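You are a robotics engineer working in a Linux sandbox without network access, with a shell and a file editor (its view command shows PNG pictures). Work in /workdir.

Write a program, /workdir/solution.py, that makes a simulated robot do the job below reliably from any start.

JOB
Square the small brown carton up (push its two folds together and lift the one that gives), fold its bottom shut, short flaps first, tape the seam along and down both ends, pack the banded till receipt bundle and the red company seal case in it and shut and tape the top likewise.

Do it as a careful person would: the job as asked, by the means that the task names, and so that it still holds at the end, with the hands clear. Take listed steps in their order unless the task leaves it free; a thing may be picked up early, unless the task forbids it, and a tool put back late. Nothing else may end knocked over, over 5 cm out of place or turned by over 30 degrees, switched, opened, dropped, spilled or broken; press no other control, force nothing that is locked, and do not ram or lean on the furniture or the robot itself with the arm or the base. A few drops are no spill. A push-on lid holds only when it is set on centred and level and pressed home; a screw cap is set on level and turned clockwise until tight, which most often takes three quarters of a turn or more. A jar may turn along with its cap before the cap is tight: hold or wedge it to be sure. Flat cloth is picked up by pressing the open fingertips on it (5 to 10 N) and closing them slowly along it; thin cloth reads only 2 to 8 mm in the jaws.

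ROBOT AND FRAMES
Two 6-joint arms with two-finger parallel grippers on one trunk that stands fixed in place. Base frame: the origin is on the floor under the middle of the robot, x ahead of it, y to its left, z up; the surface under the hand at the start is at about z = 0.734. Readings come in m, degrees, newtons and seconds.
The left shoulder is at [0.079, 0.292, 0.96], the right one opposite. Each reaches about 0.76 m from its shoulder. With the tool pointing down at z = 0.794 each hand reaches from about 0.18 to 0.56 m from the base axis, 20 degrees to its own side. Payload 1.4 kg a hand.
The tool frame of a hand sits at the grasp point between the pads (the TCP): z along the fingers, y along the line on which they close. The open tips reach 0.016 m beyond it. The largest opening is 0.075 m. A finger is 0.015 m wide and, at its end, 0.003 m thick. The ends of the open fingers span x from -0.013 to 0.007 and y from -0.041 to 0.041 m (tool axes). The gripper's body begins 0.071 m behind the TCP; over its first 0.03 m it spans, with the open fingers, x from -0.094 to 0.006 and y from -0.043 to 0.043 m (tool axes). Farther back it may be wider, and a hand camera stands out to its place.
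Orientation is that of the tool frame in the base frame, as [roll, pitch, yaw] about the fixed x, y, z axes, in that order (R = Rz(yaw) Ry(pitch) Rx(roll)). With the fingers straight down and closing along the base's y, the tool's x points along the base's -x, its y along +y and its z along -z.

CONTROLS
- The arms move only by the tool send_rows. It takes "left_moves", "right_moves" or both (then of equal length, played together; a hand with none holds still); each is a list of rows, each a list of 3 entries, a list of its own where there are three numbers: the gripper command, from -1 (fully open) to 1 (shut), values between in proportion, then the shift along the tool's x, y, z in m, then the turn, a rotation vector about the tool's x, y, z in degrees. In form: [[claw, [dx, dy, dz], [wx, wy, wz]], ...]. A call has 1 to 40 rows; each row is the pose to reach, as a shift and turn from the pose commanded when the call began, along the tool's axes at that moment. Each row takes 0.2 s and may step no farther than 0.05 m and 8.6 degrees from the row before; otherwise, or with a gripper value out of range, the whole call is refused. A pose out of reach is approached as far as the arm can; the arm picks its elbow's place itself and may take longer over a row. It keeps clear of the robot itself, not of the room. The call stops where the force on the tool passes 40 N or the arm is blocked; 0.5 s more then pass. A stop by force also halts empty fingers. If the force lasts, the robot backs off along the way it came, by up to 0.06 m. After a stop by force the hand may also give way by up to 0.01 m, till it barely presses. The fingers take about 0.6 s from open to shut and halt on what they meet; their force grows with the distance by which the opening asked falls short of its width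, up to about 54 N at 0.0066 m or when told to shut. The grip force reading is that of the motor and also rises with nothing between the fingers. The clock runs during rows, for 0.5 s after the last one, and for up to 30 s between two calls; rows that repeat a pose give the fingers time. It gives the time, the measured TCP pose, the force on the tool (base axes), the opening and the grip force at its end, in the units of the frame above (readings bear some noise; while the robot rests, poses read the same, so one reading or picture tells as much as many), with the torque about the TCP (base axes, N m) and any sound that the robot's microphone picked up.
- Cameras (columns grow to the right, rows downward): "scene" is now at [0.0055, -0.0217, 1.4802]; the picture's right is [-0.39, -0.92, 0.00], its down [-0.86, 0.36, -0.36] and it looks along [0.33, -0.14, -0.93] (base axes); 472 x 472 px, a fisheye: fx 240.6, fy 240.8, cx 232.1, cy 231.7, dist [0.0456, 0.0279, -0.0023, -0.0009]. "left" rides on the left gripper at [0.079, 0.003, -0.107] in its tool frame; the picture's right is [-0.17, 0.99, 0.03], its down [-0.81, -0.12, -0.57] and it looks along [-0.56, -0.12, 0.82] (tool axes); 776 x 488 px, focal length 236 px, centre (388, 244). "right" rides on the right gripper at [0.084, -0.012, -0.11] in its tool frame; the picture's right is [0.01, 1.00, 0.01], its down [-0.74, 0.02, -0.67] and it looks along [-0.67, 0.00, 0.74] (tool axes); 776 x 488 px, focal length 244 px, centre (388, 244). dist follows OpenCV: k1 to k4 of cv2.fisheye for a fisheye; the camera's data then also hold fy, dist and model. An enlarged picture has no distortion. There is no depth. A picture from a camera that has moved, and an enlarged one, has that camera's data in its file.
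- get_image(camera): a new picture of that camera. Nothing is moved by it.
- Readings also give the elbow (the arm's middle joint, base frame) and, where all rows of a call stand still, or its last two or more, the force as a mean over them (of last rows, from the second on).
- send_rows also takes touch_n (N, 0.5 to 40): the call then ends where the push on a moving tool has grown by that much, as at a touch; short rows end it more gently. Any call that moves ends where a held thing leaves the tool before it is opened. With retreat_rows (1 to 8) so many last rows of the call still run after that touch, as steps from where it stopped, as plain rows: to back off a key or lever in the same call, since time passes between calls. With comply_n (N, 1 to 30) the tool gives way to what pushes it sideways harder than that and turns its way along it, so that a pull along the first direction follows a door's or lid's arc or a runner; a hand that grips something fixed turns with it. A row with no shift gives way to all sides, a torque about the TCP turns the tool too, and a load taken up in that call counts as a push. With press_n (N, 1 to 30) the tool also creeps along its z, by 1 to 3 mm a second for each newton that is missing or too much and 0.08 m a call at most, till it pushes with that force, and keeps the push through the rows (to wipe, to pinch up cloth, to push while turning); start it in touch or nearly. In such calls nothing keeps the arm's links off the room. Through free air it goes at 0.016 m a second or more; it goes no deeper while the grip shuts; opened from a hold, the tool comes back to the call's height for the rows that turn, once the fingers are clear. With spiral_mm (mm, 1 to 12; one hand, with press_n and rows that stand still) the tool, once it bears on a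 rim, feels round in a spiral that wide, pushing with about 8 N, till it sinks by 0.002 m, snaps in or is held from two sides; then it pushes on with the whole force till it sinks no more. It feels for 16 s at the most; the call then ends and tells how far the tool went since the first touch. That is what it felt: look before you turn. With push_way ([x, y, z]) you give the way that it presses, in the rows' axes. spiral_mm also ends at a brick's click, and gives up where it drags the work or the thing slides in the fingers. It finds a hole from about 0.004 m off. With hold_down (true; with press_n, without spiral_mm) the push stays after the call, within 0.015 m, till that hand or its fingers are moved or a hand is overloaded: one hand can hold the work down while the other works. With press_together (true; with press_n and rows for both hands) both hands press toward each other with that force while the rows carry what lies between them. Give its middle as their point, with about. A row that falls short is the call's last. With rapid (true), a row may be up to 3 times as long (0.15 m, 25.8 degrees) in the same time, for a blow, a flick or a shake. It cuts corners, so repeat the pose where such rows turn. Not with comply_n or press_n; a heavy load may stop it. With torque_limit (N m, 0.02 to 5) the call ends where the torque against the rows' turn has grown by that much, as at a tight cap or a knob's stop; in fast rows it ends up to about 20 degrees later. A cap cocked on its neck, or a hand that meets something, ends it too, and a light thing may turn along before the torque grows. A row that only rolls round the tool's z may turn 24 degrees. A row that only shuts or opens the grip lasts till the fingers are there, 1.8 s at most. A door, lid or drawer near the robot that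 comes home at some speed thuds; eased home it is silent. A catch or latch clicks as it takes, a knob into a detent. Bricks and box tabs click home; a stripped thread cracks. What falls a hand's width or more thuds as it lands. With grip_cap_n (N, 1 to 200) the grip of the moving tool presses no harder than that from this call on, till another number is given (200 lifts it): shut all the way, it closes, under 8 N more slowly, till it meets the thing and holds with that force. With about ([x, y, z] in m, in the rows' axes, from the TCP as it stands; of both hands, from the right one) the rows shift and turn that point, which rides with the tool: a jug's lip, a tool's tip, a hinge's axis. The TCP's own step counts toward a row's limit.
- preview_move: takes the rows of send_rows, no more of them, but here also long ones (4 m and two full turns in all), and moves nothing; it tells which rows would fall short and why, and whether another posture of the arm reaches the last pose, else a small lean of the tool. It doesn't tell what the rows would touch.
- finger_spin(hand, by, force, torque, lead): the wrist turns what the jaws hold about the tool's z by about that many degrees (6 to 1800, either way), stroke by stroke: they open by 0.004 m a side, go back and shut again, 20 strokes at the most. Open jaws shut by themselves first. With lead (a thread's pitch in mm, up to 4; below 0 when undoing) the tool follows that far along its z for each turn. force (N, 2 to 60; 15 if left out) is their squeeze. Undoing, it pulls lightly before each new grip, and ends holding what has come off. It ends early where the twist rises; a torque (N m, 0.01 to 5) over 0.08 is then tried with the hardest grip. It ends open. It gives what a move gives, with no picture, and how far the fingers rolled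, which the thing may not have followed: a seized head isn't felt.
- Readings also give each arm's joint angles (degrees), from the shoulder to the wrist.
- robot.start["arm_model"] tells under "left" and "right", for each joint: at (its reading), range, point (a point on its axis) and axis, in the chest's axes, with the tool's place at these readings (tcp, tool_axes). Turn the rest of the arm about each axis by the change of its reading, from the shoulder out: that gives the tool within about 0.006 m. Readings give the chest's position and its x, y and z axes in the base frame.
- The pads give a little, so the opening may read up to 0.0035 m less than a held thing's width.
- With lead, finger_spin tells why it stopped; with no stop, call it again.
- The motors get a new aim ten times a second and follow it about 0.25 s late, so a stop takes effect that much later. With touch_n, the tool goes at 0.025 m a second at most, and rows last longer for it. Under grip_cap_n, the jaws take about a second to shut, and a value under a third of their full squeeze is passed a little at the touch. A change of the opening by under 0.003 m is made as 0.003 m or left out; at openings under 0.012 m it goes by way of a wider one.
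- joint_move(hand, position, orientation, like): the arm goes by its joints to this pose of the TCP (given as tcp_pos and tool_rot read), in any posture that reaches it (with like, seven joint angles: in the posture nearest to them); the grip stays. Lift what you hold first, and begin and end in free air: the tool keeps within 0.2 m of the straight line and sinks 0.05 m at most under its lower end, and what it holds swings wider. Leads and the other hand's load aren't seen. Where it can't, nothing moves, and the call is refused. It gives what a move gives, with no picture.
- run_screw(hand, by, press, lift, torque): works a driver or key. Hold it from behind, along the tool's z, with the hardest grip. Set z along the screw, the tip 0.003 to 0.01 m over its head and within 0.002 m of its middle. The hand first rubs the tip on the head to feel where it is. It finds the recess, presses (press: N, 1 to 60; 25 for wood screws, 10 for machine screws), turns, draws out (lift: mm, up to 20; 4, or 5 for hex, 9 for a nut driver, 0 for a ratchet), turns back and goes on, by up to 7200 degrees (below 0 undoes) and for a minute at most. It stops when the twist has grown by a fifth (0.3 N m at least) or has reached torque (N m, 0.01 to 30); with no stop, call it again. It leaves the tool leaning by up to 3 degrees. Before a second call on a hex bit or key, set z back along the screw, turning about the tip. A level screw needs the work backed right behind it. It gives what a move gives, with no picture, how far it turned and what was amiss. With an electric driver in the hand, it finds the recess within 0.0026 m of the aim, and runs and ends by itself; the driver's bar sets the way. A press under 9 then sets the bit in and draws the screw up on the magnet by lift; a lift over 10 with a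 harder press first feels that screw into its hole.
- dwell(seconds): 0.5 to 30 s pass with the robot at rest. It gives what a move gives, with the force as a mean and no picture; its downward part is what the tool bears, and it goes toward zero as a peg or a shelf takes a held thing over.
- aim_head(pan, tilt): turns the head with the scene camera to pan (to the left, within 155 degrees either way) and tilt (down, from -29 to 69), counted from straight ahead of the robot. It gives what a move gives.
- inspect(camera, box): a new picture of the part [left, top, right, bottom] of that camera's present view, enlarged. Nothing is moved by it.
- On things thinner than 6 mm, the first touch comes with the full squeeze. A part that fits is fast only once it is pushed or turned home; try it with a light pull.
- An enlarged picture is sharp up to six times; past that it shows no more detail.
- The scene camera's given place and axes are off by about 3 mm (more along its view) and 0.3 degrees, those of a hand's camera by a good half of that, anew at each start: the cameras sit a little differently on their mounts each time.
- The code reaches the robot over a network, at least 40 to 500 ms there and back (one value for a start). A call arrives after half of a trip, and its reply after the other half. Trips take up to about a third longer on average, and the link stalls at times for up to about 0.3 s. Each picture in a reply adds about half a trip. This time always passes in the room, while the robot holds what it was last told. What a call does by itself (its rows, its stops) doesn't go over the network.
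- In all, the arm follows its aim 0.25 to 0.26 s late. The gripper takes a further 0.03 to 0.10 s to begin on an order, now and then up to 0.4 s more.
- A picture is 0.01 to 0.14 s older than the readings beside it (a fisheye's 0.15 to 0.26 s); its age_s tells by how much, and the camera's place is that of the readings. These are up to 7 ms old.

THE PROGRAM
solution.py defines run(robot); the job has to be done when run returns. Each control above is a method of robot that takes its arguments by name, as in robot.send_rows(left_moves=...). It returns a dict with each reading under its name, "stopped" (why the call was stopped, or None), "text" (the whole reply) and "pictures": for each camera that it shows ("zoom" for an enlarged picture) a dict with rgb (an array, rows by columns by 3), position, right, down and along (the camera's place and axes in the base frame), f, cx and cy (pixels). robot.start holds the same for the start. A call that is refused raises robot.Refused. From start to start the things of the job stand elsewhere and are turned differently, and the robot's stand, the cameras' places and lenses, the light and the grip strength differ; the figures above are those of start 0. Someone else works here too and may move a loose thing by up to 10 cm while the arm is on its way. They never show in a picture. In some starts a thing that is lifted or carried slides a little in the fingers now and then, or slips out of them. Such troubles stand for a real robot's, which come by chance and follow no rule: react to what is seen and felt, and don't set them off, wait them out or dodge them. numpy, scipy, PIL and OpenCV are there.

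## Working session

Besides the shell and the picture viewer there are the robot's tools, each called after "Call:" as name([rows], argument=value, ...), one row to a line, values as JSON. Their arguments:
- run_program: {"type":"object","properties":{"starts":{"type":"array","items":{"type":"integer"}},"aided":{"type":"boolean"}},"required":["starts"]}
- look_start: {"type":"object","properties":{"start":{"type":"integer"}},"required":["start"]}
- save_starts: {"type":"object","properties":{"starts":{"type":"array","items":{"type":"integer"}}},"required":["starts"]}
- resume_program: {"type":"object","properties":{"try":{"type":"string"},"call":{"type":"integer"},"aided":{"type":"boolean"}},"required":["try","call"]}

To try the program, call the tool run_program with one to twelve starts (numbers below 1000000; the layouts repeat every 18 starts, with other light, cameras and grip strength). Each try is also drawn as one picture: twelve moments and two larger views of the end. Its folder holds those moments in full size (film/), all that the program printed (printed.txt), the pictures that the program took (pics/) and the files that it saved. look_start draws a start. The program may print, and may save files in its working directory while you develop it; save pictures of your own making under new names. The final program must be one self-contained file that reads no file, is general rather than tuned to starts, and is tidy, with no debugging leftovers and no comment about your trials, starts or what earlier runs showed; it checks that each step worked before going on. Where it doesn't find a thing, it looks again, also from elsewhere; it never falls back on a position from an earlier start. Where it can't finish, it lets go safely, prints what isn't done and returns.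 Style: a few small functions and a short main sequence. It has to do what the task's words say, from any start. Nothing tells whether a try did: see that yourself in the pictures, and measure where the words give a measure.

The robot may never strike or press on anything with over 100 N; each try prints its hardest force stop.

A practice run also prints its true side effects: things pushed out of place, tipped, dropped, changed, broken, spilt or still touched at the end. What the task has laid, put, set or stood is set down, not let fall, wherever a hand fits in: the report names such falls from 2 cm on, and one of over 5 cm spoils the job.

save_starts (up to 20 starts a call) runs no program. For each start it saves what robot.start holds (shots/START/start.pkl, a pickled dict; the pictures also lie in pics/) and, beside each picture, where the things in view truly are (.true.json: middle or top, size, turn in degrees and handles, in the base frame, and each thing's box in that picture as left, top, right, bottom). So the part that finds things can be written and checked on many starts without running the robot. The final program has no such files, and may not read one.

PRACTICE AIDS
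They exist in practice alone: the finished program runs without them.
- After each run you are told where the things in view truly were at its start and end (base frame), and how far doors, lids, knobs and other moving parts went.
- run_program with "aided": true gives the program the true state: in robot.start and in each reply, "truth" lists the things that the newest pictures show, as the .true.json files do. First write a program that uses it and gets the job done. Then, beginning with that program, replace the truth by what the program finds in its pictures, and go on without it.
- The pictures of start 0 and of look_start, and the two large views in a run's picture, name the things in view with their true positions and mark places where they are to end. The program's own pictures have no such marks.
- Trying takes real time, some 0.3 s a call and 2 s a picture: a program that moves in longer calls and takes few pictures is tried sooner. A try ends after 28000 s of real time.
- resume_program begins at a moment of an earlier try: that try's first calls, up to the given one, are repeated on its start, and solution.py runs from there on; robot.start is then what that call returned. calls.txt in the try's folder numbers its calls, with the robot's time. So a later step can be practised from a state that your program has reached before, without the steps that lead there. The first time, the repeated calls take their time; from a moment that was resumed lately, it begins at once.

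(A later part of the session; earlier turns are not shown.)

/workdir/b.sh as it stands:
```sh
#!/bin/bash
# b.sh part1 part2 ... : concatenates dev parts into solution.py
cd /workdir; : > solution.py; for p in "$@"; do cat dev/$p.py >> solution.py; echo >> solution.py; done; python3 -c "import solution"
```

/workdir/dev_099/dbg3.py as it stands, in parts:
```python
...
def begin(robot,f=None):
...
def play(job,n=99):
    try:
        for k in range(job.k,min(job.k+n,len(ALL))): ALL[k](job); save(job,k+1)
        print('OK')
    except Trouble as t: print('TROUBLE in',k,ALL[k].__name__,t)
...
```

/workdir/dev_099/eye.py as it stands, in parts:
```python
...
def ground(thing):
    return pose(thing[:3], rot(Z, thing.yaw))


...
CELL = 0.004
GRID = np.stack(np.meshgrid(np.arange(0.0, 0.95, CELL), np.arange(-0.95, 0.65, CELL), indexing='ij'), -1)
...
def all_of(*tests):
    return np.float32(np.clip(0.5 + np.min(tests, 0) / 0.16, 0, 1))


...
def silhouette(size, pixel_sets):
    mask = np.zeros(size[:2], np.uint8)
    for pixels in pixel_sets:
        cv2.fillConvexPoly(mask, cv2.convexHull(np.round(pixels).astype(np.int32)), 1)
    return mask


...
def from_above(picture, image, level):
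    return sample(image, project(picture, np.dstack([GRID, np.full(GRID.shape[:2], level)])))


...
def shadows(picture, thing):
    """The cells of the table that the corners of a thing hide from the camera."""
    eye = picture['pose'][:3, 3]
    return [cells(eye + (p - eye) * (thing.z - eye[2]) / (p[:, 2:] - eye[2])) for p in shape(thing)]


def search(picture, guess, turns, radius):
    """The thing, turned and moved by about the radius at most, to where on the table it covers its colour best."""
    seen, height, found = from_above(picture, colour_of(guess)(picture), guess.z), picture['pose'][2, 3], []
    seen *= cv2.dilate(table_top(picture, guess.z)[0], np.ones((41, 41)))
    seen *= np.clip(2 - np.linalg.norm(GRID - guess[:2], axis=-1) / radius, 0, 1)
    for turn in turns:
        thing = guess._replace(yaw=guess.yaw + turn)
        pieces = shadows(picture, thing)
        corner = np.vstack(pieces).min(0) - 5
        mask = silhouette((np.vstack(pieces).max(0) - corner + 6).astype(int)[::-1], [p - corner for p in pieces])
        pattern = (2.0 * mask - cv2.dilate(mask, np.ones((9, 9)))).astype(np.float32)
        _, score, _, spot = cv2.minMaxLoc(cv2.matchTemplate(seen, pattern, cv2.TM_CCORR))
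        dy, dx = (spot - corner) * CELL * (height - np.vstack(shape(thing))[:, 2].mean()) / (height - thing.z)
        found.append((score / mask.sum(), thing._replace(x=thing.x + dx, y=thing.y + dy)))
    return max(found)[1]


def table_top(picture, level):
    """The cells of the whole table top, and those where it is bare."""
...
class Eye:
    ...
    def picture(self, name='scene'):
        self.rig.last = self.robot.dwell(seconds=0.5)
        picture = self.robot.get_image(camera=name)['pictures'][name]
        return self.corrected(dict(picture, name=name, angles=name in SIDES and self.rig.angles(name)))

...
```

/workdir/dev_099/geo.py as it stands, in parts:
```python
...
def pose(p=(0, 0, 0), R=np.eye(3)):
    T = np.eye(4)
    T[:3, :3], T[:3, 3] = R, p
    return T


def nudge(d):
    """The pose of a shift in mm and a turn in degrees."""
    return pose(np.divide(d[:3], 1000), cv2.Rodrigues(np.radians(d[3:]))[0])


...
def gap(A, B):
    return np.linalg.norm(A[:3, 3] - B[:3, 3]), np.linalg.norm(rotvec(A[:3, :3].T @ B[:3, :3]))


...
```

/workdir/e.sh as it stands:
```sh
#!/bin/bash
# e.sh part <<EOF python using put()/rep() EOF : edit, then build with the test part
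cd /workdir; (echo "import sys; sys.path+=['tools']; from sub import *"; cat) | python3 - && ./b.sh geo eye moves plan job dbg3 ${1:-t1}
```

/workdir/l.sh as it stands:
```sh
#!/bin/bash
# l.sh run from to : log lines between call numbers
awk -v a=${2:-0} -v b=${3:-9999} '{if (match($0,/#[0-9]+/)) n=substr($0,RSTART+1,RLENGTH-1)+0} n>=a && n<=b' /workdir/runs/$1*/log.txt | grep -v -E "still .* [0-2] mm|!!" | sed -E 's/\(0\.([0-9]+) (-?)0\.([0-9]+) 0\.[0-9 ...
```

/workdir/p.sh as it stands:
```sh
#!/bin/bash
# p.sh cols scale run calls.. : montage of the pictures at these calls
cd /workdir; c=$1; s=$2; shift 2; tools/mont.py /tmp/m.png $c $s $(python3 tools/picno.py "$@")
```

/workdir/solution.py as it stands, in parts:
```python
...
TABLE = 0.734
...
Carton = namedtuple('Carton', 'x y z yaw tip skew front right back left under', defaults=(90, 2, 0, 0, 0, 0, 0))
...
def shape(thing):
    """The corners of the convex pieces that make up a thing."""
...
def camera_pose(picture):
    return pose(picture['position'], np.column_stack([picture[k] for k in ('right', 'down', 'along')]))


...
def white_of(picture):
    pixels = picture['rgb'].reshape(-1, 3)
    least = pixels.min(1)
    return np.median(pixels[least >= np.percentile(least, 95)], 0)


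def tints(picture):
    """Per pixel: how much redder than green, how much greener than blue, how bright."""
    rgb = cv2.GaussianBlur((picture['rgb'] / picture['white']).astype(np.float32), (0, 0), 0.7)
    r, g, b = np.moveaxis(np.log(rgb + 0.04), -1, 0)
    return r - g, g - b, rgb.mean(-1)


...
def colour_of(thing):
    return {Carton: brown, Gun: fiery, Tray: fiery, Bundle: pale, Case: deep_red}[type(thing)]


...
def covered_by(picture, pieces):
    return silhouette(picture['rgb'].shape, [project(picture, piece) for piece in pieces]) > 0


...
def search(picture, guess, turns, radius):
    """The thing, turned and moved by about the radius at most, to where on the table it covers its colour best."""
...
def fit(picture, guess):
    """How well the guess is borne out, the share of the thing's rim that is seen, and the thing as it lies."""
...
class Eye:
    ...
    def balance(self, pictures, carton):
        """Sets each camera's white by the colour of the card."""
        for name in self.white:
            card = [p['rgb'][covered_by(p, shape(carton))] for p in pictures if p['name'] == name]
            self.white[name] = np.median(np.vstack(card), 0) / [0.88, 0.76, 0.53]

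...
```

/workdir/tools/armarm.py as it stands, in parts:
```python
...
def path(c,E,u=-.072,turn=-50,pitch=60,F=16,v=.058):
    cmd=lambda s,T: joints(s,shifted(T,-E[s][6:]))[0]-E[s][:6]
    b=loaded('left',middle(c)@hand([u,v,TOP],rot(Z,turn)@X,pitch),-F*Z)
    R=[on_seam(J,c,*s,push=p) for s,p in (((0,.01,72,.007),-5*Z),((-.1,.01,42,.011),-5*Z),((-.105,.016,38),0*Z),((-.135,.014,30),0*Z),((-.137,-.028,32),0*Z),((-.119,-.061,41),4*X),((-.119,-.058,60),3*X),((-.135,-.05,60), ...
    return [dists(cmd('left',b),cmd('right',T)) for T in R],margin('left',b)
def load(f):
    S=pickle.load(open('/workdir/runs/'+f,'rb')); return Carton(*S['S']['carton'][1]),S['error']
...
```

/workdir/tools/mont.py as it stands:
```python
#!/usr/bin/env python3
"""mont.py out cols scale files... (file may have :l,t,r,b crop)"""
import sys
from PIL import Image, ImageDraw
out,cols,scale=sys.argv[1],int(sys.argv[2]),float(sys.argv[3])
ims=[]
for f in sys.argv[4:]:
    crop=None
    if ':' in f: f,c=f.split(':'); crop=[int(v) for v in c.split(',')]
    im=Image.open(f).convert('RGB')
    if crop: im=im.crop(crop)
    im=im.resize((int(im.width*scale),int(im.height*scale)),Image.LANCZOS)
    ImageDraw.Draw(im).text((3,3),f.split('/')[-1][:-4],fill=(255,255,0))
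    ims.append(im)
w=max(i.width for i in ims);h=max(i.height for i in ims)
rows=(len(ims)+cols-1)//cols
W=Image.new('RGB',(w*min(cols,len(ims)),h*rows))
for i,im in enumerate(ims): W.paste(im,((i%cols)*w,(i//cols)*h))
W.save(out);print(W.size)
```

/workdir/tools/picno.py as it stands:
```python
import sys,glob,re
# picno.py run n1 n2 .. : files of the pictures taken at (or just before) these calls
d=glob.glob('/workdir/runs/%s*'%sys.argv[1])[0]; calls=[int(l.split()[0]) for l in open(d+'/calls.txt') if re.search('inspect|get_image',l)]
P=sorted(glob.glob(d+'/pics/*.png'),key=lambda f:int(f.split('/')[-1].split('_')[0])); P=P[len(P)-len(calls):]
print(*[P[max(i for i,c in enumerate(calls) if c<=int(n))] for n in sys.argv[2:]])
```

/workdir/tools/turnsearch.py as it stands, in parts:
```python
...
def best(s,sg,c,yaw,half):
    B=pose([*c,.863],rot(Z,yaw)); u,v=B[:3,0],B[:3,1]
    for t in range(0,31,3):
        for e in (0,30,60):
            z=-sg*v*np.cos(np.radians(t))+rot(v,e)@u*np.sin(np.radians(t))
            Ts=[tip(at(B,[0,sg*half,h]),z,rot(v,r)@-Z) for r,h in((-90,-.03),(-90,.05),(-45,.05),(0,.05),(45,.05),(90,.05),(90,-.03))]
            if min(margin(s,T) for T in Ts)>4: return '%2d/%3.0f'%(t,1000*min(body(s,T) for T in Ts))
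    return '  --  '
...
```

Call:
run_program(starts=[109,112,114,119])

```text
start 109: the program ran to its end; ended at 1212 s after 495 calls; force stops 0; side effects: none; picture: runs/100_start109/film.png
truly, at the start (base frame, m): small brown carton middle [0.546, -0.217, 0.728], turned -94.0 degrees; banded till receipt bundle middle [0.623, 0.161, 0.751], turned 99.0 degrees; small brown carton inside top [0.502, -0.214, 0.805], turned -94.0 degrees; red company seal case middle [0.522, 0.099, 0.745], turned -166.0 degrees; small brown carton front bottom flap middle [0.458, -0.211, 0.728], turned to 0.0 degrees (shut 90.0, open 0.0); small brown carton left bottom flap middle [0.464, -0.181, 0.735], turned to 0.0 degrees (shut 90.0, open 0.0); small brown carton back bottom flap middle [0.448, -0.36, 0.737], turned to 0.0 degrees (shut 90.0, open 0.0); small brown carton left wall middle [0.548, -0.187, 0.735], turned to 2.0 degrees (shut 90.0, open 0.0); small brown carton back wall middle [0.536, -0.366, 0.737], turned to 178.0 degrees (shut 90.0, open 0.0); small brown carton left top flap middle [0.633, -0.192, 0.735], turned to 0.0 degrees (shut 90.0, open 0.0); small brown carton front top flap middle [0.635, -0.223, 0.728], turned to 0.0 degrees (shut 90.0, open 0.0); small brown carton back top flap middle [0.625, -0.372, 0.737], turned to 0.0 degrees (shut 90.0, open 0.0)
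truly, at the end (base frame, m): small brown carton middle [0.499, -0.081, 0.779], turned -42.0 degrees; red company seal case middle [0.441, -0.146, 0.786], turned -130.0 degrees
truly, parts that move: small brown carton front bottom flap turns from 90 (shut) to 0 (open) degrees: 0 at the start, -6.3 to 90.3 on the way, 90 at the end; small brown carton left bottom flap turns from 90 (shut) to 0 (open) degrees: 0 at the start, 0 to 140.7 on the way, 89.7 at the end; small brown carton back bottom flap turns from 90 (shut) to 0 (open) degrees: 0 at the start, -14.8 to 90.3 on the way, 90 at the end; small brown carton left wall turns from 90 (shut) to 0 (open) degrees: 2 at the start, 2 to 129.2 on the way, 87.4 at the end; small brown carton back wall turns from 90 (shut) to 0 (open) degrees: 178 at the start, 50.8 to 178 on the way, 92.6 at the end; small brown carton left top flap turns from 90 (shut) to 0 (open) degrees: 0 at the start, -1.4 to 162.9 on the way, 94.5 at the end; small brown carton front top flap turns from 90 (shut) to 0 (open) degrees: 0 at the start, -16.5 to 90.4 on the way, 90.4 at the end; small brown carton back top flap turns from 90 (shut) to 0 (open) degrees: 0 at the start, -0.5 to 90.4 on the way, 90.3 at the end

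start 112: the program ran to its end; ended at 1092 s after 447 calls; force stops 0; side effects: none; picture: runs/100_start112/film.png
truly, at the start (base frame, m): banded till receipt bundle middle [0.345, 0.079, 0.764], turned 97.0 degrees; small brown carton inside top [0.329, -0.182, 0.818], turned -82.0 degrees; red company seal case middle [0.454, 0.082, 0.757], turned -131.0 degrees; small brown carton left bottom flap middle [0.285, -0.157, 0.748], turned to 0.0 degrees (shut 90.0, open 0.0); small brown carton front bottom flap middle [0.285, -0.188, 0.742], turned to 0.0 degrees (shut 90.0, open 0.0); small brown carton left wall middle [0.369, -0.146, 0.748], turned to 2.0 degrees (shut 90.0, open 0.0); small brown carton back bottom flap middle [0.306, -0.336, 0.751], turned to 0.0 degrees (shut 90.0, open 0.0); small brown carton back wall middle [0.394, -0.324, 0.751], turned to 178.0 degrees (shut 90.0, open 0.0); small brown carton left top flap middle [0.453, -0.134, 0.748], turned to 0.0 degrees (shut 90.0, open 0.0); small brown carton front top flap middle [0.461, -0.163, 0.742], turned to 0.0 degrees (shut 90.0, open 0.0); small brown carton back top flap middle [0.482, -0.311, 0.751], turned to 0.0 degrees (shut 90.0, open 0.0); outgoing goods tray middle [0.393, 0.135, 0.746], turned -87.0 degrees; carton leaflet middle [0.715, -0.232, 0.873], turned -86.0 degrees; red tape gun middle [0.458, -0.557, 0.769], turned -27.0 degrees
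truly, at the end (base frame, m): small brown carton middle [0.48, -0.089, 0.792], turned -46.0 degrees; red company seal case middle [0.423, -0.148, 0.797], turned -136.0 degrees; red tape gun middle [0.457, -0.558, 0.769], turned -27.0 degrees
truly, parts that move: small brown carton left bottom flap turns from 90 (shut) to 0 (open) degrees: 0 at the start, 0 to 163.5 on the way, 90.7 at the end; small brown carton front bottom flap turns from 90 (shut) to 0 (open) degrees: 0 at the start, -6.6 to 90.4 on the way, 90 at the end; small brown carton left wall turns from 90 (shut) to 0 (open) degrees: 2 at the start, 2 to 129.7 on the way, 87.4 at the end; small brown carton back bottom flap turns from 90 (shut) to 0 (open) degrees: 0 at the start, -13.9 to 90.4 on the way, 90.1 at the end; small brown carton back wall turns from 90 (shut) to 0 (open) degrees: 178 at the start, 50.3 to 178 on the way, 92.6 at the end; small brown carton left top flap turns from 90 (shut) to 0 (open) degrees: 0 at the start, -1.4 to 163.7 on the way, 95 at the end; small brown carton front top flap turns from 90 (shut) to 0 (open) degrees: 0 at the start, -15.9 to 90.4 on the way, 90.4 at the end; small brown carton back top flap turns from 90 (shut) to 0 (open) degrees: 0 at the start, -1.6 to 90.4 on the way, 90.3 at the end

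start 114: the program crashed; ended at 283 s after 126 calls; force stops 0; side effects: none; picture: runs/100_start114/film.png
truly, at the start (base frame, m): small brown carton middle [0.521, -0.214, 0.738], turned -116.0 degrees; banded till receipt bundle middle [0.489, 0.04, 0.76], turned 49.0 degrees; small brown carton inside top [0.48, -0.195, 0.815], turned -116.0 degrees; red company seal case middle [0.599, 0.024, 0.754], turned -120.0 degrees; small brown carton back bottom flap middle [0.376, -0.311, 0.747], turned to 0.0 degrees (shut 90.0, open 0.0); small brown carton right bottom flap middle [0.366, -0.34, 0.741], turned to -0.0 degrees (shut 90.0, open 0.0); small brown carton front bottom flap middle [0.441, -0.176, 0.738], turned to 0.0 degrees (shut 90.0, open 0.0); small brown carton back wall middle [0.456, -0.349, 0.747], turned to 178.0 degrees (shut 90.0, open 0.0); small brown carton left bottom flap middle [0.457, -0.15, 0.744], turned to 0.0 degrees (shut 90.0, open 0.0); small brown carton left wall middle [0.534, -0.187, 0.744], turned to 2.0 degrees (shut 90.0, open 0.0); small brown carton back top flap middle [0.536, -0.388, 0.747], turned to 0.0 degrees (shut 90.0, open 0.0); small brown carton front top flap middle [0.601, -0.253, 0.738], turned to 0.0 degrees (shut 90.0, open 0.0); small brown carton left top flap middle [0.61, -0.224, 0.744], turned to 0.0 degrees (shut 90.0, open 0.0)
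truly, at the end (base frame, m): small brown carton middle [0.367, -0.166, 0.866], turned -41.0 degrees; banded till receipt bundle middle [0.489, 0.04, 0.76], turned 49.0 degrees; small brown carton inside top [0.418, -0.11, 0.913], turned -41.0 degrees; red company seal case middle [0.599, 0.024, 0.754], turned -120.0 degrees; small brown carton front bottom flap middle [0.368, -0.17, 0.955], turned to 0.3 degrees (shut 90.0, open 0.0); red tape gun middle [0.425, -0.669, 0.765], turned 10.0 degrees
truly, parts that move: small brown carton back bottom flap turns from 90 (shut) to 0 (open) degrees: 0 at the start, -14.2 to 0 on the way, -8.8 at the end; small brown carton right bottom flap turns from 90 (shut) to 0 (open) degrees: -0 at the start, -0 to -0 on the way, 0 at the end; small brown carton front bottom flap turns from 90 (shut) to 0 (open) degrees: 0 at the start, 0 to 0.3 on the way, 0.3 at the end; small brown carton back wall turns from 90 (shut) to 0 (open) degrees: 178 at the start, 63.6 to 178 on the way, 128.3 at the end; small brown carton left bottom flap turns from 90 (shut) to 0 (open) degrees: 0 at the start, 0 to 0 on the way, 0 at the end; small brown carton left wall turns from 90 (shut) to 0 (open) degrees: 2 at the start, 2 to 116.4 on the way, 51.7 at the end; small brown carton back top flap turns from 90 (shut) to 0 (open) degrees: 0 at the start, 0 to 0.7 on the way, 0.7 at the end; small brown carton front top flap turns from 90 (shut) to 0 (open) degrees: 0 at the start, 0 to 3.3 on the way, 1.4 at the end
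Traceback (most recent call last):
  File "solution.py", line 1442, in run
    step(job)
    ~~~~^^^^^
  File "solution.py", line 1296, in make_true
    if abs(job.see_carton(placed(job.carton, job.standing, skew=90)).skew - 90) < 4:
           ~~~~~~~~~~~~~~^^^^^^^^^^^^^^^^^^^^^^^^^^^^^^^^^^^^^^^^^^^
  File "solution.py", line 1219, in see_carton
    self.carton = self.eye.find([self.carton, *guesses], range(-45, 46, 5))
                  ~~~~~~~~~~~~~^^^^^^^^^^^^^^^^^^^^^^^^^^^^^^^^^^^^^^^^^^^^
  File "solution.py", line 649, in find
    for found in chain([guesses], searches):
                 ~~~~~^^^^^^^^^^^^^^^^^^^^^
  File "solution.py", line 648, in <genexpr>
    searches = ([search(picture, guess, turns, 0.25) for guess in guesses] for picture in self.overviews())
                 ~~~~~~^^^^^^^^^^^^^^^^^^^^^^^^^^^^^
  File "solution.py", line 472, in search
    _, score, _, spot = cv2.minMaxLoc(cv2.matchTemplate(seen, pattern, cv2.TM_CCORR))
                                      ~~~~~~~~~~~~~~~~~^^^^^^^^^^^^^^^^^^^^^^^^^^^^^
cv2.error: OpenCV(4.12.0) /io/opencv/modules/imgproc/src/templmatch.cpp:1179: error: (-215:Assertion failed) _img.size().height <= _templ.size().height && _img.size().width <= _templ.size().width in function 'matchTemplate'

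start 119: the program ran to its end; ended at 1094 s after 469 calls; force stops 0; side effects: none; picture: runs/100_start119/film.png
truly, at the start (base frame, m): small brown carton middle [0.516, -0.062, 0.739], turned -95.0 degrees; banded till receipt bundle middle [0.648, 0.311, 0.762], turned 46.0 degrees; small brown carton inside top [0.471, -0.058, 0.815], turned -95.0 degrees; red company seal case middle [0.524, 0.325, 0.755], turned -95.0 degrees; small brown carton back bottom flap middle [0.415, -0.204, 0.748], turned to 0.0 degrees (shut 90.0, open 0.0); small brown carton back wall middle [0.504, -0.211, 0.748], turned to 178.0 degrees (shut 90.0, open 0.0); red tape gun middle [0.595, -0.471, 0.766], turned 5.0 degrees
truly, at the end (base frame, m): small brown carton middle [0.476, -0.089, 0.789], turned -46.0 degrees; red company seal case middle [0.417, -0.149, 0.797], turned -135.0 degrees
truly, parts that move: small brown carton back bottom flap turns from 90 (shut) to 0 (open) degrees: 0 at the start, -12.6 to 90.4 on the way, 90.1 at the end; small brown carton back wall turns from 90 (shut) to 0 (open) degrees: 178 at the start, 45.3 to 178 on the way, 92.6 at the end; small brown carton front bottom flap turns from 90 (shut) to 0 (open) degrees: 0 at the start, -3.6 to 90.3 on the way, 90.1 at the end; small brown carton left bottom flap turns from 90 (shut) to 0 (open) degrees: 0 at the start, 0 to 148 on the way, 89.7 at the end; small brown carton left wall turns from 90 (shut) to 0 (open) degrees: 2 at the start, 2 to 134.7 on the way, 87.4 at the end; small brown carton front top flap turns from 90 (shut) to 0 (open) degrees: 0 at the start, -11.7 to 90.4 on the way, 90.4 at the end; small brown carton left top flap turns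 from 90 (shut) to 0 (open) degrees: 0 at the start, -1.3 to 162.7 on the way, 94.9 at the end; small brown carton back top flap turns from 90 (shut) to 0 (open) degrees: 0 at the start, -1 to 90.4 on the way, 90.3 at the end
```

```bash
cd /workdir; cat runs/100_*/printed.txt; sed -n 105,126p runs/100_start114/calls.txt | tr '\n' ';'; ./p.sh 3 0.8 100_start114 107 110 118 119 121 122
```

```text
Traceback (most recent call last):
  File "solution.py", line 1442, in run
    step(job)
    ~~~~^^^^^
  File "solution.py", line 1296, in make_true
    if abs(job.see_carton(placed(job.carton, job.standing, skew=90)).skew - 90) < 4:
           ~~~~~~~~~~~~~~^^^^^^^^^^^^^^^^^^^^^^^^^^^^^^^^^^^^^^^^^^^
  File "solution.py", line 1219, in see_carton
    self.carton = self.eye.find([self.carton, *guesses], range(-45, 46, 5))
                  ~~~~~~~~~~~~~^^^^^^^^^^^^^^^^^^^^^^^^^^^^^^^^^^^^^^^^^^^^
  File "solution.py", line 649, in find
    for found in chain([guesses], searches):
                 ~~~~~^^^^^^^^^^^^^^^^^^^^^
  File "solution.py", line 648, in <genexpr>
    searches = ([search(picture, guess, turns, 0.25) for guess in guesses] for picture in self.overviews())
                 ~~~~~~^^^^^^^^^^^^^^^^^^^^^^^^^^^^^
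  File "solution.py", line 472, in search
    _, score, _, spot = cv2.minMaxLoc(cv2.matchTemplate(seen, pattern, cv2.TM_CCORR))
                                      ~~~~~~~~~~~~~~~~~^^^^^^^^^^^^^^^^^^^^^^^^^^^^^
cv2.error: OpenCV(4.12.0) /io/opencv/modules/imgproc/src/templmatch.cpp:1179: error: (-215:Assertion failed) _img.size().height <= _templ.size().height && _img.size().width <= _templ.size().width in function 'matchTemplate'

105 235.8 s send_rows;106 241.7 s send_rows;107 241.7 s inspect;108 242.2 s inspect;109 249.6 s send_rows;110 249.7 s inspect;111 252.0 s send_rows;112 254.2 s send_rows;113 255.4 s send_rows;114 260.2 s send_rows;115 262.5 s send_rows;116 264.1 s send_rows;117 269.7 s send_rows;118 269.8 s inspect;119 270.1 s inspect;120 271.4 s dwell;121 271.5 s get_image;122 271.9 s inspect;123 276.8 s send_rows;124 277.8 s dwell;125 277.9 s get_image;126 282.6 s send_rows;(1131, 754)
```

View /tmp/m.png

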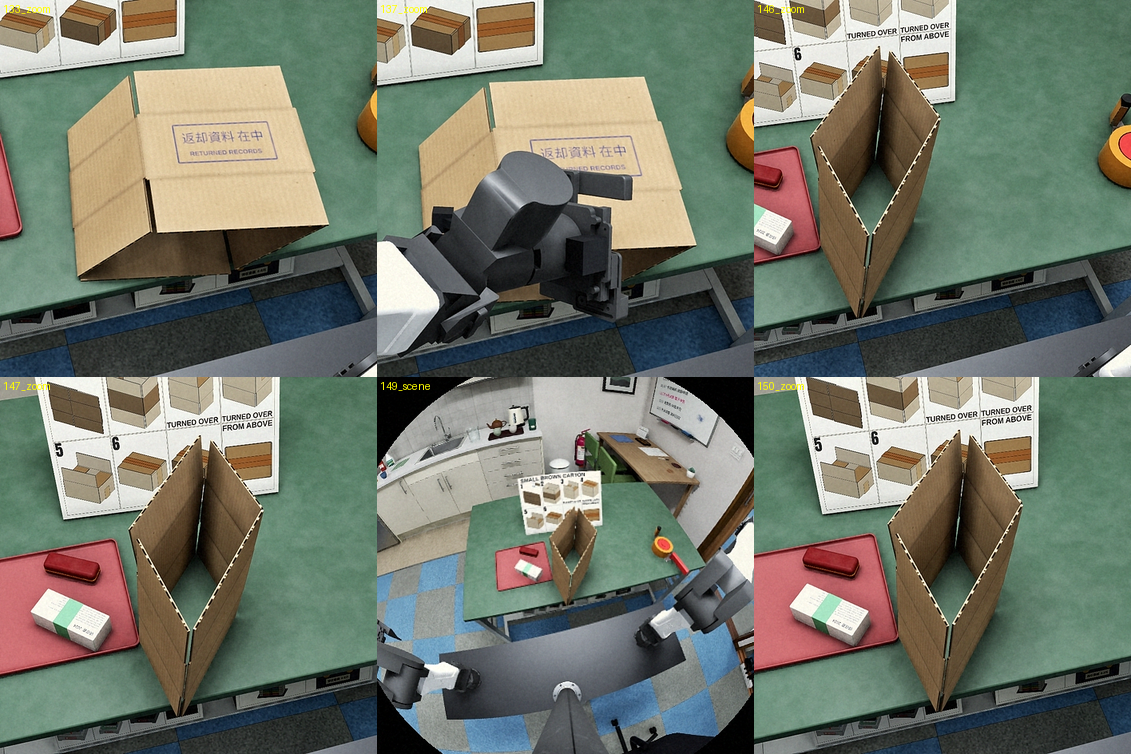

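```bash
cd /workdir && ls runs/100_start114/pics | head -30 | tr '\n' ' '; cat runs/100_start114/pics/147_zoom.json; cat > tools/pic.py <<'E'
import sys,json,glob,subprocess; sys.path[:0]=['/workdir','/workdir/tools']
import builtins
from solution import *
import solution
print=builtins.print; solution.note=lambda *a:None
np.set_printoptions(precision=3,suppress=True,linewidth=200)
def raw(f):
    p=json.load(open(f[:-4]+'.json')); p['rgb']=cv2.imread(f)[:,:,::-1].copy(); p['pose']=camera_pose(p); p['red']=0; return p
def whites(run):
    """white of the scene camera as balance() would set it, and the flat carton"""
    F=sorted(glob.glob('/workdir/runs/%s/pics/*.png'%run)); S=[f for f in F if 'scene' in f]; z=[f for f in F if 'zoom' in f][0]
    o=raw([f for f in S if f<z][-1]); o['white']=w=white_of(o); p=dict(raw(z),white=w)
    c=fit(p,search(o,Carton(0.4,-0.1,TABLE,-90),range(-85,90,5),1))[2]
    return np.median(p['rgb'][covered_by(p,shape(c))],0)/[0.88,0.76,0.53],c
def pics(run,*calls):
    w,c=whites(run)
    return [dict(raw(f),white=w) for f in subprocess.check_output(['python3','/workdir/tools/picno.py',run,*map(str,calls)]).decode().split()]
def overlay(p,t):
    im=p['rgb'].copy(); cv2.drawContours(im,cv2.findContours(np.uint8(covered_by(p,shape(t))),cv2.RETR_LIST,cv2.CHAIN_APPROX_NONE)[0],-1,(0,255,255),1)
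    return np.hstack([im,cv2.cvtColor(np.uint8(colour_of(t)(p)*255),cv2.COLOR_GRAY2RGB)])[:,:,::-1]
E
cat > /tmp/c.py <<'E'
import sys; sys.path[:0]=['/workdir/tools']
from pic import *
P=pics('100_start114',118,119); ims=[]
for p in P:
    s,sh,t=fit(p,Carton(.43,-.16,.733,-45,0,55,0,0,-12)); print(sh,np.array(t),p['white']); ims.append(overlay(p,t))
p=P[1]; r,y,l=tints(p)
for n,(u,v) in dict(innerL=(215,170),innerR=(290,160),outL=(200,310),outR=(270,310),outR2=(300,240),table=(400,330),tray=(60,350)).items(): print(n,[round(float(np.median(a[v-5:v+5,u-5:u+5])),2) for a in (r,y,l)],[round(float(np.std(a[v-5:v+5,u-5:u+5])),2) for a in (r,y)])
cv2.imwrite('/tmp/m.png',cv2.resize(np.hstack(ims),None,fx=.8,fy=.8))
E
python3 /tmp/c.py
```

```text
000_left.json 000_left.png 000_right.json 000_right.png 000_scene.json 000_scene.png 007_scene.json 007_scene.png 008_left.json 008_left.png 009_right.json 009_right.png 013_scene.json 013_scene.png 014_zoom.json 014_zoom.png 015_zoom.json 015_zoom.png 019_left.json 019_left.png 023_left.json 023_left.png 026_left.json 026_left.png 030_left.json 030_left.png 034_left.json 034_left.png 038_left.json 038_left.png {"position": [0.0185, -0.0172, 1.4897], "right": [-0.2573, -0.9663, 0.0], "down": [-0.836, 0.2226, -0.5015], "along": [0.4846, -0.1291, -0.8652], "f": 654.1, "cx": 226.6, "cy": 315.6, "age_s": 0.18}0.6093023255813953 [  0.457  -0.156   0.733 -41.588   0.     52.73   -6.059   0.304  -3.577   0.442   0.   ] [248.864 256.579 288.679]
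0.5882352941176471 [  0.457  -0.156   0.733 -41.652   0.     52.714  -6.002   0.26   -3.718   0.503   0.   ] [248.864 256.579 288.679]
innerL [0.25, 0.42, 0.38] [0.01, 0.01]
innerR [0.24, 0.41, 0.36] [0.01, 0.02]
outL [0.25, 0.45, 0.35] [0.01, 0.02]
outR [0.23, 0.43, 0.29] [0.01, 0.01]
outR2 [0.24, 0.46, 0.28] [0.01, 0.02]
table [-0.21, 0.24, 0.48] [0.01, 0.01]
tray [0.63, 0.07, 0.54] [0.02, 0.01]
```

View /tmp/m.png

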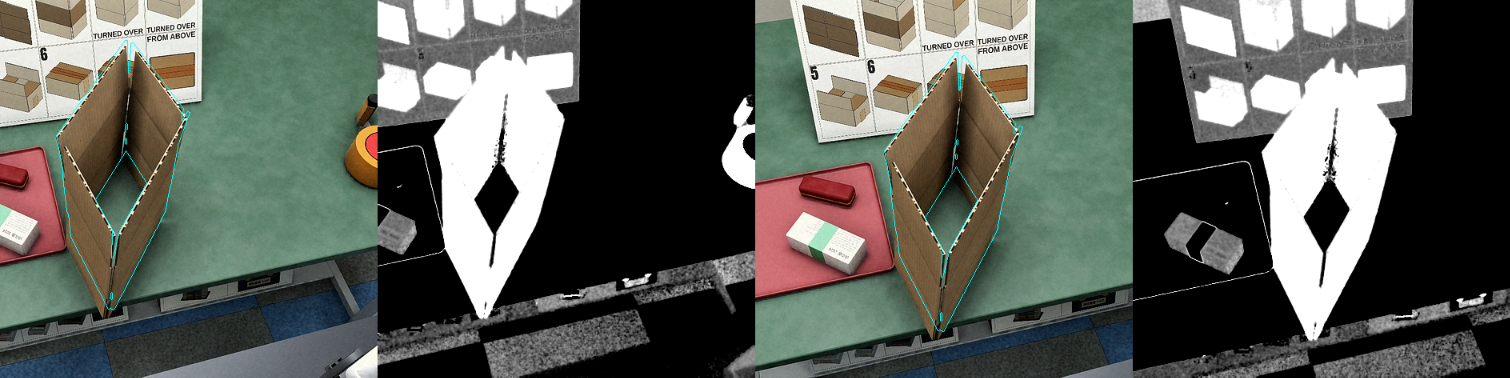

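```bash
cd /workdir && cat > tools/cardstat.py <<'E'
import sys,pickle; sys.path[:0]=['/workdir/tools']
from pic import *
def states(run):
    for f in sorted(glob.glob('/workdir/runs/%s/S*.pkl'%run),key=lambda f:int(f.split('/S')[1][:-4])):
        D=pickle.load(open(f,'rb')); n=f.split('/S')[1][:-4]
        if D['k'] in (2,3,4,5,7,8,9,10):
            p=raw(subprocess.check_output(['python3','/workdir/tools/picno.py',run,n]).decode().strip()); T=p['pose']
            p.update(white=D['eye']['white']['scene'],pose=pose(T[:3,3])@nudge(D['eye']['error']['scene'])@pose(R=T[:3,:3]),w0=white_of(D['eye']['wide']['scene']))
            yield D['k'],p,Carton(*D['S']['carton'][1])
if __name__=='__main__':
  ALL=[]
  for d in sorted(glob.glob('runs/09[1457]_*')):
    run=d[5:]; S=list(states(run)); ALL+=[(run,k,p,tuple(c)) for k,p,c in S]; lo=[]; paper=[]
    for k,p,c in S:
        r,y,l=tints(p); m=cv2.erode(np.uint8(covered_by(p,shape(c))),np.ones((7,7)))>0; lo.append(np.percentile(y[m&(l>.15)],8))
        w=~covered_by(p,shape(c))&(p['rgb'].min(2)>150)&(abs(r)<.15); w[240:]=0
        if w.sum()>500: paper.append([np.median(r[w]),np.median(y[w])])
    print(run,p['white'].round(),p['w0'],'paper',np.median(paper,0).round(2) if paper else '','card lo %.2f'%min(lo))
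  pickle.dump(ALL,open('/tmp/states.pkl','wb'))
E
python3 tools/cardstat.py
```

```text
091_start1 [233. 232. 251.] [224. 225. 227.] paper [-0.02  0.08] card lo 0.29
091_start17 [235. 230. 217.] [236. 223. 199.] paper [0.03 0.08] card lo 0.28
091_start2 [230. 229. 253.] [244. 235. 236.] paper [0.03 0.09] card lo 0.27
091_start3 [234. 241. 219.] [220. 220. 207.] paper [ 0.   -0.02] card lo 0.26
091_start5 [231. 214. 191.] [239. 234. 212.] paper [-0.04  0.02] card lo 0.28
091_start6 [224. 229. 219.] [232. 235. 229.] paper [0.02 0.  ] card lo 0.25
094_start10 [234. 230. 253.] [255. 255. 255.] paper [-0.01  0.1 ] card lo 0.23
094_start13 [218. 212. 181.] [209. 206. 193.] paper [-0.01 -0.05] card lo 0.26
094_start14 [243. 238. 236.] [244. 236. 229.] paper [0.02 0.03] card lo 0.22
094_start15 [238. 238. 200.] [235. 232. 204.] paper [ 0.01 -0.  ] card lo 0.23
094_start3 [234. 242. 221.] [220. 220. 207.] paper [ 0.01 -0.01] card lo 0.21
094_start5 [231. 214. 191.] [239. 234. 212.] paper [-0.04  0.02] card lo 0.19
094_start7 [249. 239. 238.] [247. 239. 228.] paper [0.02 0.07] card lo 0.28
094_start9 [209. 213. 192.] [225. 222. 209.] paper [0.01 0.01] card lo 0.20
095_start16 [241. 232. 228.] [246. 243. 249.] paper [-0.   -0.02] card lo 0.13
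095_start20 [239. 241. 209.] [252. 254. 236.] paper [-0.02 -0.04] card lo 0.17
095_start24 [251. 261. 283.] [250. 250. 241.] paper [0.01 0.13] card lo 0.28
095_start25 [240. 243. 255.] [233. 229. 221.] paper [0.02 0.09] card lo 0.23
095_start31 [197. 213. 236.] [201. 220. 232.] paper [-0.02  0.06] card lo 0.24
095_start35 [216. 213. 206.] [222. 221. 216.] paper [-0.01  0.01] card lo 0.20
097_start18 [205. 211. 192.] [215. 229. 211.] paper [-0.03  0.01] card lo 0.19
097_start26 [223. 216. 228.] [233. 231. 231.] paper [-0.01  0.06] card lo 0.27
097_start38 [219. 201. 177.] [232. 222. 205.] paper [-0.04 -0.03] card lo 0.22
097_start42 [223. 239. 219.] [232. 245. 238.] paper [ 0.01 -0.03] card lo 0.16
097_start49 [273. 274. 291.] [247. 239. 236.] paper [0.03 0.09] card lo 0.28
097_start53 [245. 222. 221.] [251. 234. 223.] paper [0.02 0.05] card lo 0.21
```

```bash
cd /workdir && cat > /tmp/c.py <<'E'
import sys,pickle; sys.path[:0]=['/workdir/tools']
from pic import *
from multiprocessing import Pool
ALL=pickle.load(open('/tmp/states.pkl','rb'))
def one(a):
    run,k,p,c=a; c=Carton(*c); o=[]
    g=c._replace(x=c.x+.008,y=c.y-.008,yaw=c.yaw+2)
    for w,th in ((p['white'],.15),(p['w0'],.15),(p['w0'],.13),((p['w0']+p['white'])/2,.15)):
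        def brown(picture):
            red, yellow, _ = tints(picture)
            return all_of(red + 0.05, yellow - th, yellow - red + 0.1)
        solution.brown=brown
        _,sh,t=fit(dict(p,white=w),g); o.append((sh,gap(ground(t),ground(c))[0]*1000))
    return o
cv2.setNumThreads(0)
R=np.array(Pool(2).map(one,ALL)); K=np.array([a[1] for a in ALL])
for k in sorted(set(K)): print(k,'min',R[K==k,:,0].min(0),'mean',R[K==k,:,0].mean(0),'max shift',R[K==k,:,1].max(0).round(1))
for i in np.argsort(R[:,:,0].min(1))[:8]: print(ALL[i][:2],R[i,:,0])
E
python3 /tmp/c.py; cat tools/goods.py
```

```text
2 min [0.714 0.73  0.721 0.722] mean [0.824 0.828 0.823 0.827] max shift [0.  0.7 0.5 0.4]
3 min [0.807 0.819 0.809 0.816] mean [0.867 0.868 0.865 0.867] max shift [0.2 0.7 0.8 0.5]
4 min [0.764 0.772 0.771 0.772] mean [0.856 0.858 0.859 0.86 ] max shift [0.3 0.6 0.4 0.4]
5 min [0.705 0.673 0.669 0.661] mean [0.842 0.838 0.832 0.837] max shift [0.1 0.6 0.5 0.3]
7 min [0.717 0.705 0.706 0.704] mean [0.826 0.822 0.825 0.825] max shift [0.  0.7 0.7 0.3]
8 min [0.74  0.758 0.75  0.756] mean [0.887 0.887 0.886 0.888] max shift [0.4 0.7 0.5 0.5]
9 min [0.756 0.759 0.742 0.754] mean [0.87  0.872 0.873 0.873] max shift [0.9 0.4 0.4 0.5]
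10 min [0.758 0.736 0.731 0.755] mean [0.835 0.83  0.828 0.831] max shift [0.3 0.3 0.4 0.3]
('095_start20', 5) [0.726 0.673 0.673 0.661]
('097_start38', 5) [0.731 0.673 0.669 0.678]
('095_start16', 5) [0.744 0.711 0.696 0.737]
('097_start38', 7) [0.717 0.705 0.706 0.704]
('091_start2', 5) [0.705 0.752 0.739 0.726]
('095_start25', 7) [0.718 0.707 0.713 0.725]
('094_start9', 2) [0.714 0.73  0.766 0.751]
('095_start20', 2) [0.759 0.731 0.721 0.732]
import sys,json,subprocess; sys.path[:0]=['/workdir','/workdir/tools']
import solution
from solution import *
from solution import _print
def pic(d,n,E,name='scene'):
    f=subprocess.check_output(['python3','tools/picno.py',d.split('/')[-1]+'/.',str(n)],text=True).strip() if 0 else None
    calls=[int(l.split()[0]) for l in open(d+'/calls.txt') if re.search('inspect|get_image',l)]
    P=sorted(glob.glob(d+'/pics/*.png'),key=lambda f:int(f.split('/')[-1].split('_')[0])); P=P[len(P)-len(calls):]
    f=P[max(i for i,c in enumerate(calls) if c<=n)]; p=json.load(open(f[:-4]+'.json')); p['rgb']=cv2.imread(f)[...,::-1].copy()
    T=camera_pose(p); p.update(pose=pose(T[:3,3])@nudge(E['error']['scene'])@pose(R=T[:3,:3]),white=E['white']['scene'],red=E.get('red',0)); return p
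def data():
    for d in sorted(glob.glob('runs/0[89]*_start*')):
        if not os.path.exists(d+'/D.pkl') or not glob.glob(d+'/S*.pkl'): continue
        S=pickle.load(open(max(glob.glob(d+'/S*.pkl'),key=lambda f:int(f.split('/S')[1][:-4])),'rb')); E=S['eye']; z=S['S']['carton'][1][2]; first=None
        for l in open(d+'/log.txt'):
            m=re.match(r' #(\d+) see (\S+) \(([^)]*)\) \| (\(.*\))',l)
            if m and len(m[3].split())==7:
                n=int(m[1]); t=list(map(float,m[3].split())); T=eval(m[4])
                if first is None: first=n; r=tints(pic(d,n-3,E))[0]; E['red']=np.median(r[r>.35])
                yield d[5:],n,pic(d,n,E),(Case if t[4]<.11 else Bundle)(T[0][0],T[0][1],z+.004,T[1])
if __name__=='__main__':
    pickle.dump([(a,n,p,type(t).__name__,tuple(t)) for a,n,p,t in data()],open('/tmp/goods.pkl','wb'))
```

```bash
cd /workdir && cat > dev/t1.py <<'E'
def run(robot): play(begin(robot),5)
E
./e.sh t1 <<'E'
put('eye','''def search(picture, guess, turns, radius):
    """The thing, turned and moved by about the radius at most, to where on the table it covers its colour best."""
    seen, height, found = from_above(picture, colour_of(guess)(picture), guess.z), picture['pose'][2, 3], [(0, guess)]
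    seen *= cv2.dilate(table_top(picture, guess.z)[0], np.ones((41, 41)))
    seen *= np.clip(2 - np.linalg.norm(GRID - guess[:2], axis=-1) / radius, 0, 1)
    for turn in turns:
        thing = guess._replace(yaw=guess.yaw + turn)
        pieces = shadows(picture, thing)
        corner, size = np.vstack(pieces).min(0) - 5, np.ptp(np.vstack(pieces), axis=0)[::-1] + 11
        if (size >= seen.shape).any():
            continue
        mask = silhouette(size.astype(int), [p - corner for p in pieces])
        pattern = (2.0 * mask - cv2.dilate(mask, np.ones((9, 9)))).astype(np.float32)
        _, score, _, spot = cv2.minMaxLoc(cv2.matchTemplate(seen, pattern, cv2.TM_CCORR))
        dy, dx = (spot - corner) * CELL * (height - np.vstack(shape(thing))[:, 2].mean()) / (height - thing.z)
        found.append((score / mask.sum(), thing._replace(x=thing.x + dx, y=thing.y + dy)))
    return max(found)[1]
''')
E
```

```text
(no output)
```

Call:
run_program(starts=[114,109], aided=true)

```text
start 114: the program ran to its end; ended at 291 s after 131 calls; force stops 0; side effects: none; picture: runs/101_start114/film.png
truly, at the start (base frame, m): small brown carton middle [0.521, -0.214, 0.738], turned -116.0 degrees; banded till receipt bundle middle [0.489, 0.04, 0.76], turned 49.0 degrees; small brown carton inside top [0.48, -0.195, 0.815], turned -116.0 degrees; red company seal case middle [0.599, 0.024, 0.754], turned -120.0 degrees; small brown carton back bottom flap middle [0.376, -0.311, 0.747], turned to 0.0 degrees (shut 90.0, open 0.0); small brown carton right bottom flap middle [0.366, -0.34, 0.741], turned to -0.0 degrees (shut 90.0, open 0.0); small brown carton front bottom flap middle [0.441, -0.176, 0.738], turned to 0.0 degrees (shut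 90.0, open 0.0); small brown carton back wall middle [0.456, -0.349, 0.747], turned to 178.0 degrees (shut 90.0, open 0.0); small brown carton left bottom flap middle [0.457, -0.15, 0.744], turned to 0.0 degrees (shut 90.0, open 0.0); small brown carton left wall middle [0.534, -0.187, 0.744], turned to 2.0 degrees (shut 90.0, open 0.0); small brown carton back top flap middle [0.536, -0.388, 0.747], turned to 0.0 degrees (shut 90.0, open 0.0); small brown carton front top flap middle [0.601, -0.253, 0.738], turned to 0.0 degrees (shut 90.0, open 0.0); small brown carton left top flap middle [0.61, -0.224, 0.744], turned to 0.0 degrees (shut 90.0, open 0.0)
truly, at the end (base frame, m): small brown carton middle [0.365, -0.169, 0.866], turned -40.0 degrees; banded till receipt bundle middle [0.489, 0.04, 0.76], turned 49.0 degrees; small brown carton inside top [0.415, -0.112, 0.913], turned -40.0 degrees; red company seal case middle [0.599, 0.024, 0.754], turned -120.0 degrees; small brown carton front bottom flap middle [0.366, -0.173, 0.955], turned to 0.1 degrees (shut 90.0, open 0.0); red tape gun middle [0.426, -0.669, 0.765], turned 10.0 degrees
truly, parts that move: small brown carton back bottom flap turns from 90 (shut) to 0 (open) degrees: 0 at the start, -14 to 0 on the way, -8.8 at the end; small brown carton right bottom flap turns from 90 (shut) to 0 (open) degrees: -0 at the start, -0 to -0 on the way, 0 at the end; small brown carton front bottom flap turns from 90 (shut) to 0 (open) degrees: 0 at the start, 0 to 0.1 on the way, 0.1 at the end; small brown carton back wall turns from 90 (shut) to 0 (open) degrees: 178 at the start, 62.8 to 178 on the way, 127.5 at the end; small brown carton left bottom flap turns from 90 (shut) to 0 (open) degrees: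 0 at the start, 0 to 0 on the way, 0 at the end; small brown carton left wall turns from 90 (shut) to 0 (open) degrees: 2 at the start, 2 to 117.2 on the way, 52.5 at the end; small brown carton back top flap turns from 90 (shut) to 0 (open) degrees: 0 at the start, 0 to 0.7 on the way, 0.7 at the end; small brown carton front top flap turns from 90 (shut) to 0 (open) degrees: 0 at the start, 0 to 3.4 on the way, 1.4 at the end
#79   !! ["right hand out of reach, approached as far as the arm can: row 1 (row 1: the arm can't take that pose from this posture; short by 0.0 m and 3.0 degrees)"] ['carry_gun:1272', 'set_gun:914', 'grip:263']
#131 TROUBLE in 2 stand the carton is not to be seen as it should be

start 109: the program ran to its end; ended at 487 s after 199 calls; force stops 0; side effects: none; picture: runs/101_start109/film.png
truly, at the start (base frame, m): small brown carton middle [0.546, -0.217, 0.728], turned -94.0 degrees; banded till receipt bundle middle [0.623, 0.161, 0.751], turned 99.0 degrees; small brown carton inside top [0.502, -0.214, 0.805], turned -94.0 degrees; red company seal case middle [0.522, 0.099, 0.745], turned -166.0 degrees; small brown carton front bottom flap middle [0.458, -0.211, 0.728], turned to 0.0 degrees (shut 90.0, open 0.0); small brown carton left bottom flap middle [0.464, -0.181, 0.735], turned to 0.0 degrees (shut 90.0, open 0.0); small brown carton back bottom flap middle [0.448, -0.36, 0.737], turned to 0.0 degrees (shut 90.0, open 0.0); small brown carton left wall middle [0.548, -0.187, 0.735], turned to 2.0 degrees (shut 90.0, open 0.0); small brown carton back wall middle [0.536, -0.366, 0.737], turned to 178.0 degrees (shut 90.0, open 0.0); small brown carton left top flap middle [0.633, -0.192, 0.735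], turned to 0.0 degrees (shut 90.0, open 0.0); small brown carton front top flap middle [0.635, -0.223, 0.728], turned to 0.0 degrees (shut 90.0, open 0.0); small brown carton back top flap middle [0.625, -0.372, 0.737], turned to 0.0 degrees (shut 90.0, open 0.0)
truly, at the end (base frame, m): small brown carton middle [0.391, -0.194, 0.853], turned -45.0 degrees; banded till receipt bundle middle [0.623, 0.161, 0.751], turned 99.0 degrees; small brown carton inside top [0.445, -0.14, 0.898], turned -45.0 degrees; red company seal case middle [0.522, 0.099, 0.745], turned -166.0 degrees; small brown carton front bottom flap middle [0.411, -0.174, 0.929], turned to 47.6 degrees (shut 90.0, open 0.0)
truly, parts that move: small brown carton front bottom flap turns from 90 (shut) to 0 (open) degrees: 0 at the start, -6.7 to 86.1 on the way, 47.6 at the end; small brown carton left bottom flap turns from 90 (shut) to 0 (open) degrees: 0 at the start, 0 to 162.6 on the way, 94.3 at the end; small brown carton back bottom flap turns from 90 (shut) to 0 (open) degrees: 0 at the start, -15.6 to 90.5 on the way, 51 at the end; small brown carton left wall turns from 90 (shut) to 0 (open) degrees: 2 at the start, 2 to 129.4 on the way, 87.4 at the end; small brown carton back wall turns from 90 (shut) to 0 (open) degrees: 178 at the start, 50.6 to 178 on the way, 92.6 at the end; small brown carton left top flap turns from 90 (shut) to 0 (open) degrees: 0 at the start, -1.4 to 0 on the way, -1.3 at the end; small brown carton front top flap turns from 90 (shut) to 0 (open) degrees: 0 at the start, -0.1 to 3.6 on the way, -0.1 at the end; small brown carton back top flap turns from 90 (shut) to 0 (open) degrees: 0 at the start, -0.2 to 1.6 on the way, 1.2 at the end
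#199 OK
```

```bash
cd /workdir && head -1 runs/101_start114/log.txt; ./l.sh 101_start114 1; ./l.sh 101_start109 120
```

```text
 #12 see 0.99 (0.486 -0.280 0.734 -116 90 2 0 0 0 0 0) | 
 #12 see 0.99 (486 -280 -116 90 2 0 0 0 0 0) | 
 survey 0.86 (483 -282 -116) {'left': array([-0.442, 1.434, 0.169, 1.96 , 1.291, -0.764, 0.012, -0.001, 0.002]), 'right': array([ 0.309, 0.456, 0.478, 1.173, -1.061, 1.25
 #67 see 0.90 (517 -585 19) | 
 #68 see 1.00 (484 -282 -116 90 2 0 0 0 0 0) | 
 place 0 (420 -140 -45)
 place 3 (400 -270 -100)
 place 2 (420 -670 10)
 #69 see 0.92 (517 -586 19) | 
 weight 5.5 r e[-16 5 -28] F[ 0 -1 -8]
 weight 5.5 r e[-16 4 -28] F[-1 0 -8]
 #84 see 0.92 (419 -666 10) | ([0.426, -0.669, 0.765], 10.0, 0)
=== #84 t=176 1 square_up
 #85 see 1.00 (484 -282 -116 90 2 0 0 0 0 0) | 
 #90 see 0.96 (394 -266 -109 90 2 0 0 0 0 0) | BW=178 [ 0.398 -0.266 0.742] y-108.0 t0
 #95 see 0.92 (409 -271 -102 90 2 0 0 0 0 0) | BW=178 [ 0.414 -0.271 0.742] y-102.0 t0
 square 13 [-194. -8. -3.] [161. -8. 55.] span 360 lag 37
 square 15 [-194. -8. -3.] [160. -10. 54.] span 358 lag 43
 square 17 [-193. -9. -3.] [155. -15. 56.] span 353 lag 45
 #107 see 0.81 (423 -283 -100 90 55 0 0 0 0 0) | BW=125 [ 0.427 -0.283 0.801] y-100.0 t0
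=== #107 t=239 2 stand
 #108 see 0.84 (423 -283 -100 90 55 0 0 0 0 0) | BW=125 [ 0.427 -0.283 0.801] y-100.0 t0
 #118 see 0.56 (450 -158 -41 0 53 -6 0 -4 1 0) | 
 #121 see 0.58 (450 -158 -41 0 53 -6 0 -4 1 0) | 
 #126 see 0.32 (448 -177 -99 90 87 0 0 0 0 0) | 
 #131 see 0.33 (474 -118 -126 90 90 0 0 0 0 0) | 
#131 TROUBLE in 2 stand the carton is not to be seen as it should be
 #127 see 0.88 (437 -143 -44 0 88 1 -0 -8 2 0) | 
=== #127 t=321 4 fold_shut
 #136 see 0.86 (440 -136 -43 0 85 1 0 -8 21 0) | 
 #145 see 0.88 (439 -144 -43 0 82 1 19 -8 21 0) | 
 #146 see 0.88 (438 -144 -43 0 82 1 18 -8 21 0) | 
 tips [-100. -23. 13.] [ 95. -21. 14.] aim [-98. -23. 14.] lead [-2. -1. -1.] [-0. 1. 1.]
 #163 see 0.82 (432 -140 -43 0 87 -0 90 -9 90 0) | 
 #172 see 0.87 (441 -146 -45 0 86 -0 90 17 90 0) | 
 #181 see 0.89 (439 -146 -45 0 87 18 90 17 90 0) | FBF=17
 #182 see 0.90 (440 -146 -45 0 87 18 90 17 90 0) | FBF=17
 tips [-19. 24. 52.] [-26. -23. 54.] aim [-18. 27. 54.] lead [ 1. -1. 0.] [ 1. -0. 1.]
 #199 see 0.87 (440 -144 -45 0 87 48 90 46 90 0) | FBF=48
=== #199 t=486 5 tape_seam
#199 OK
```

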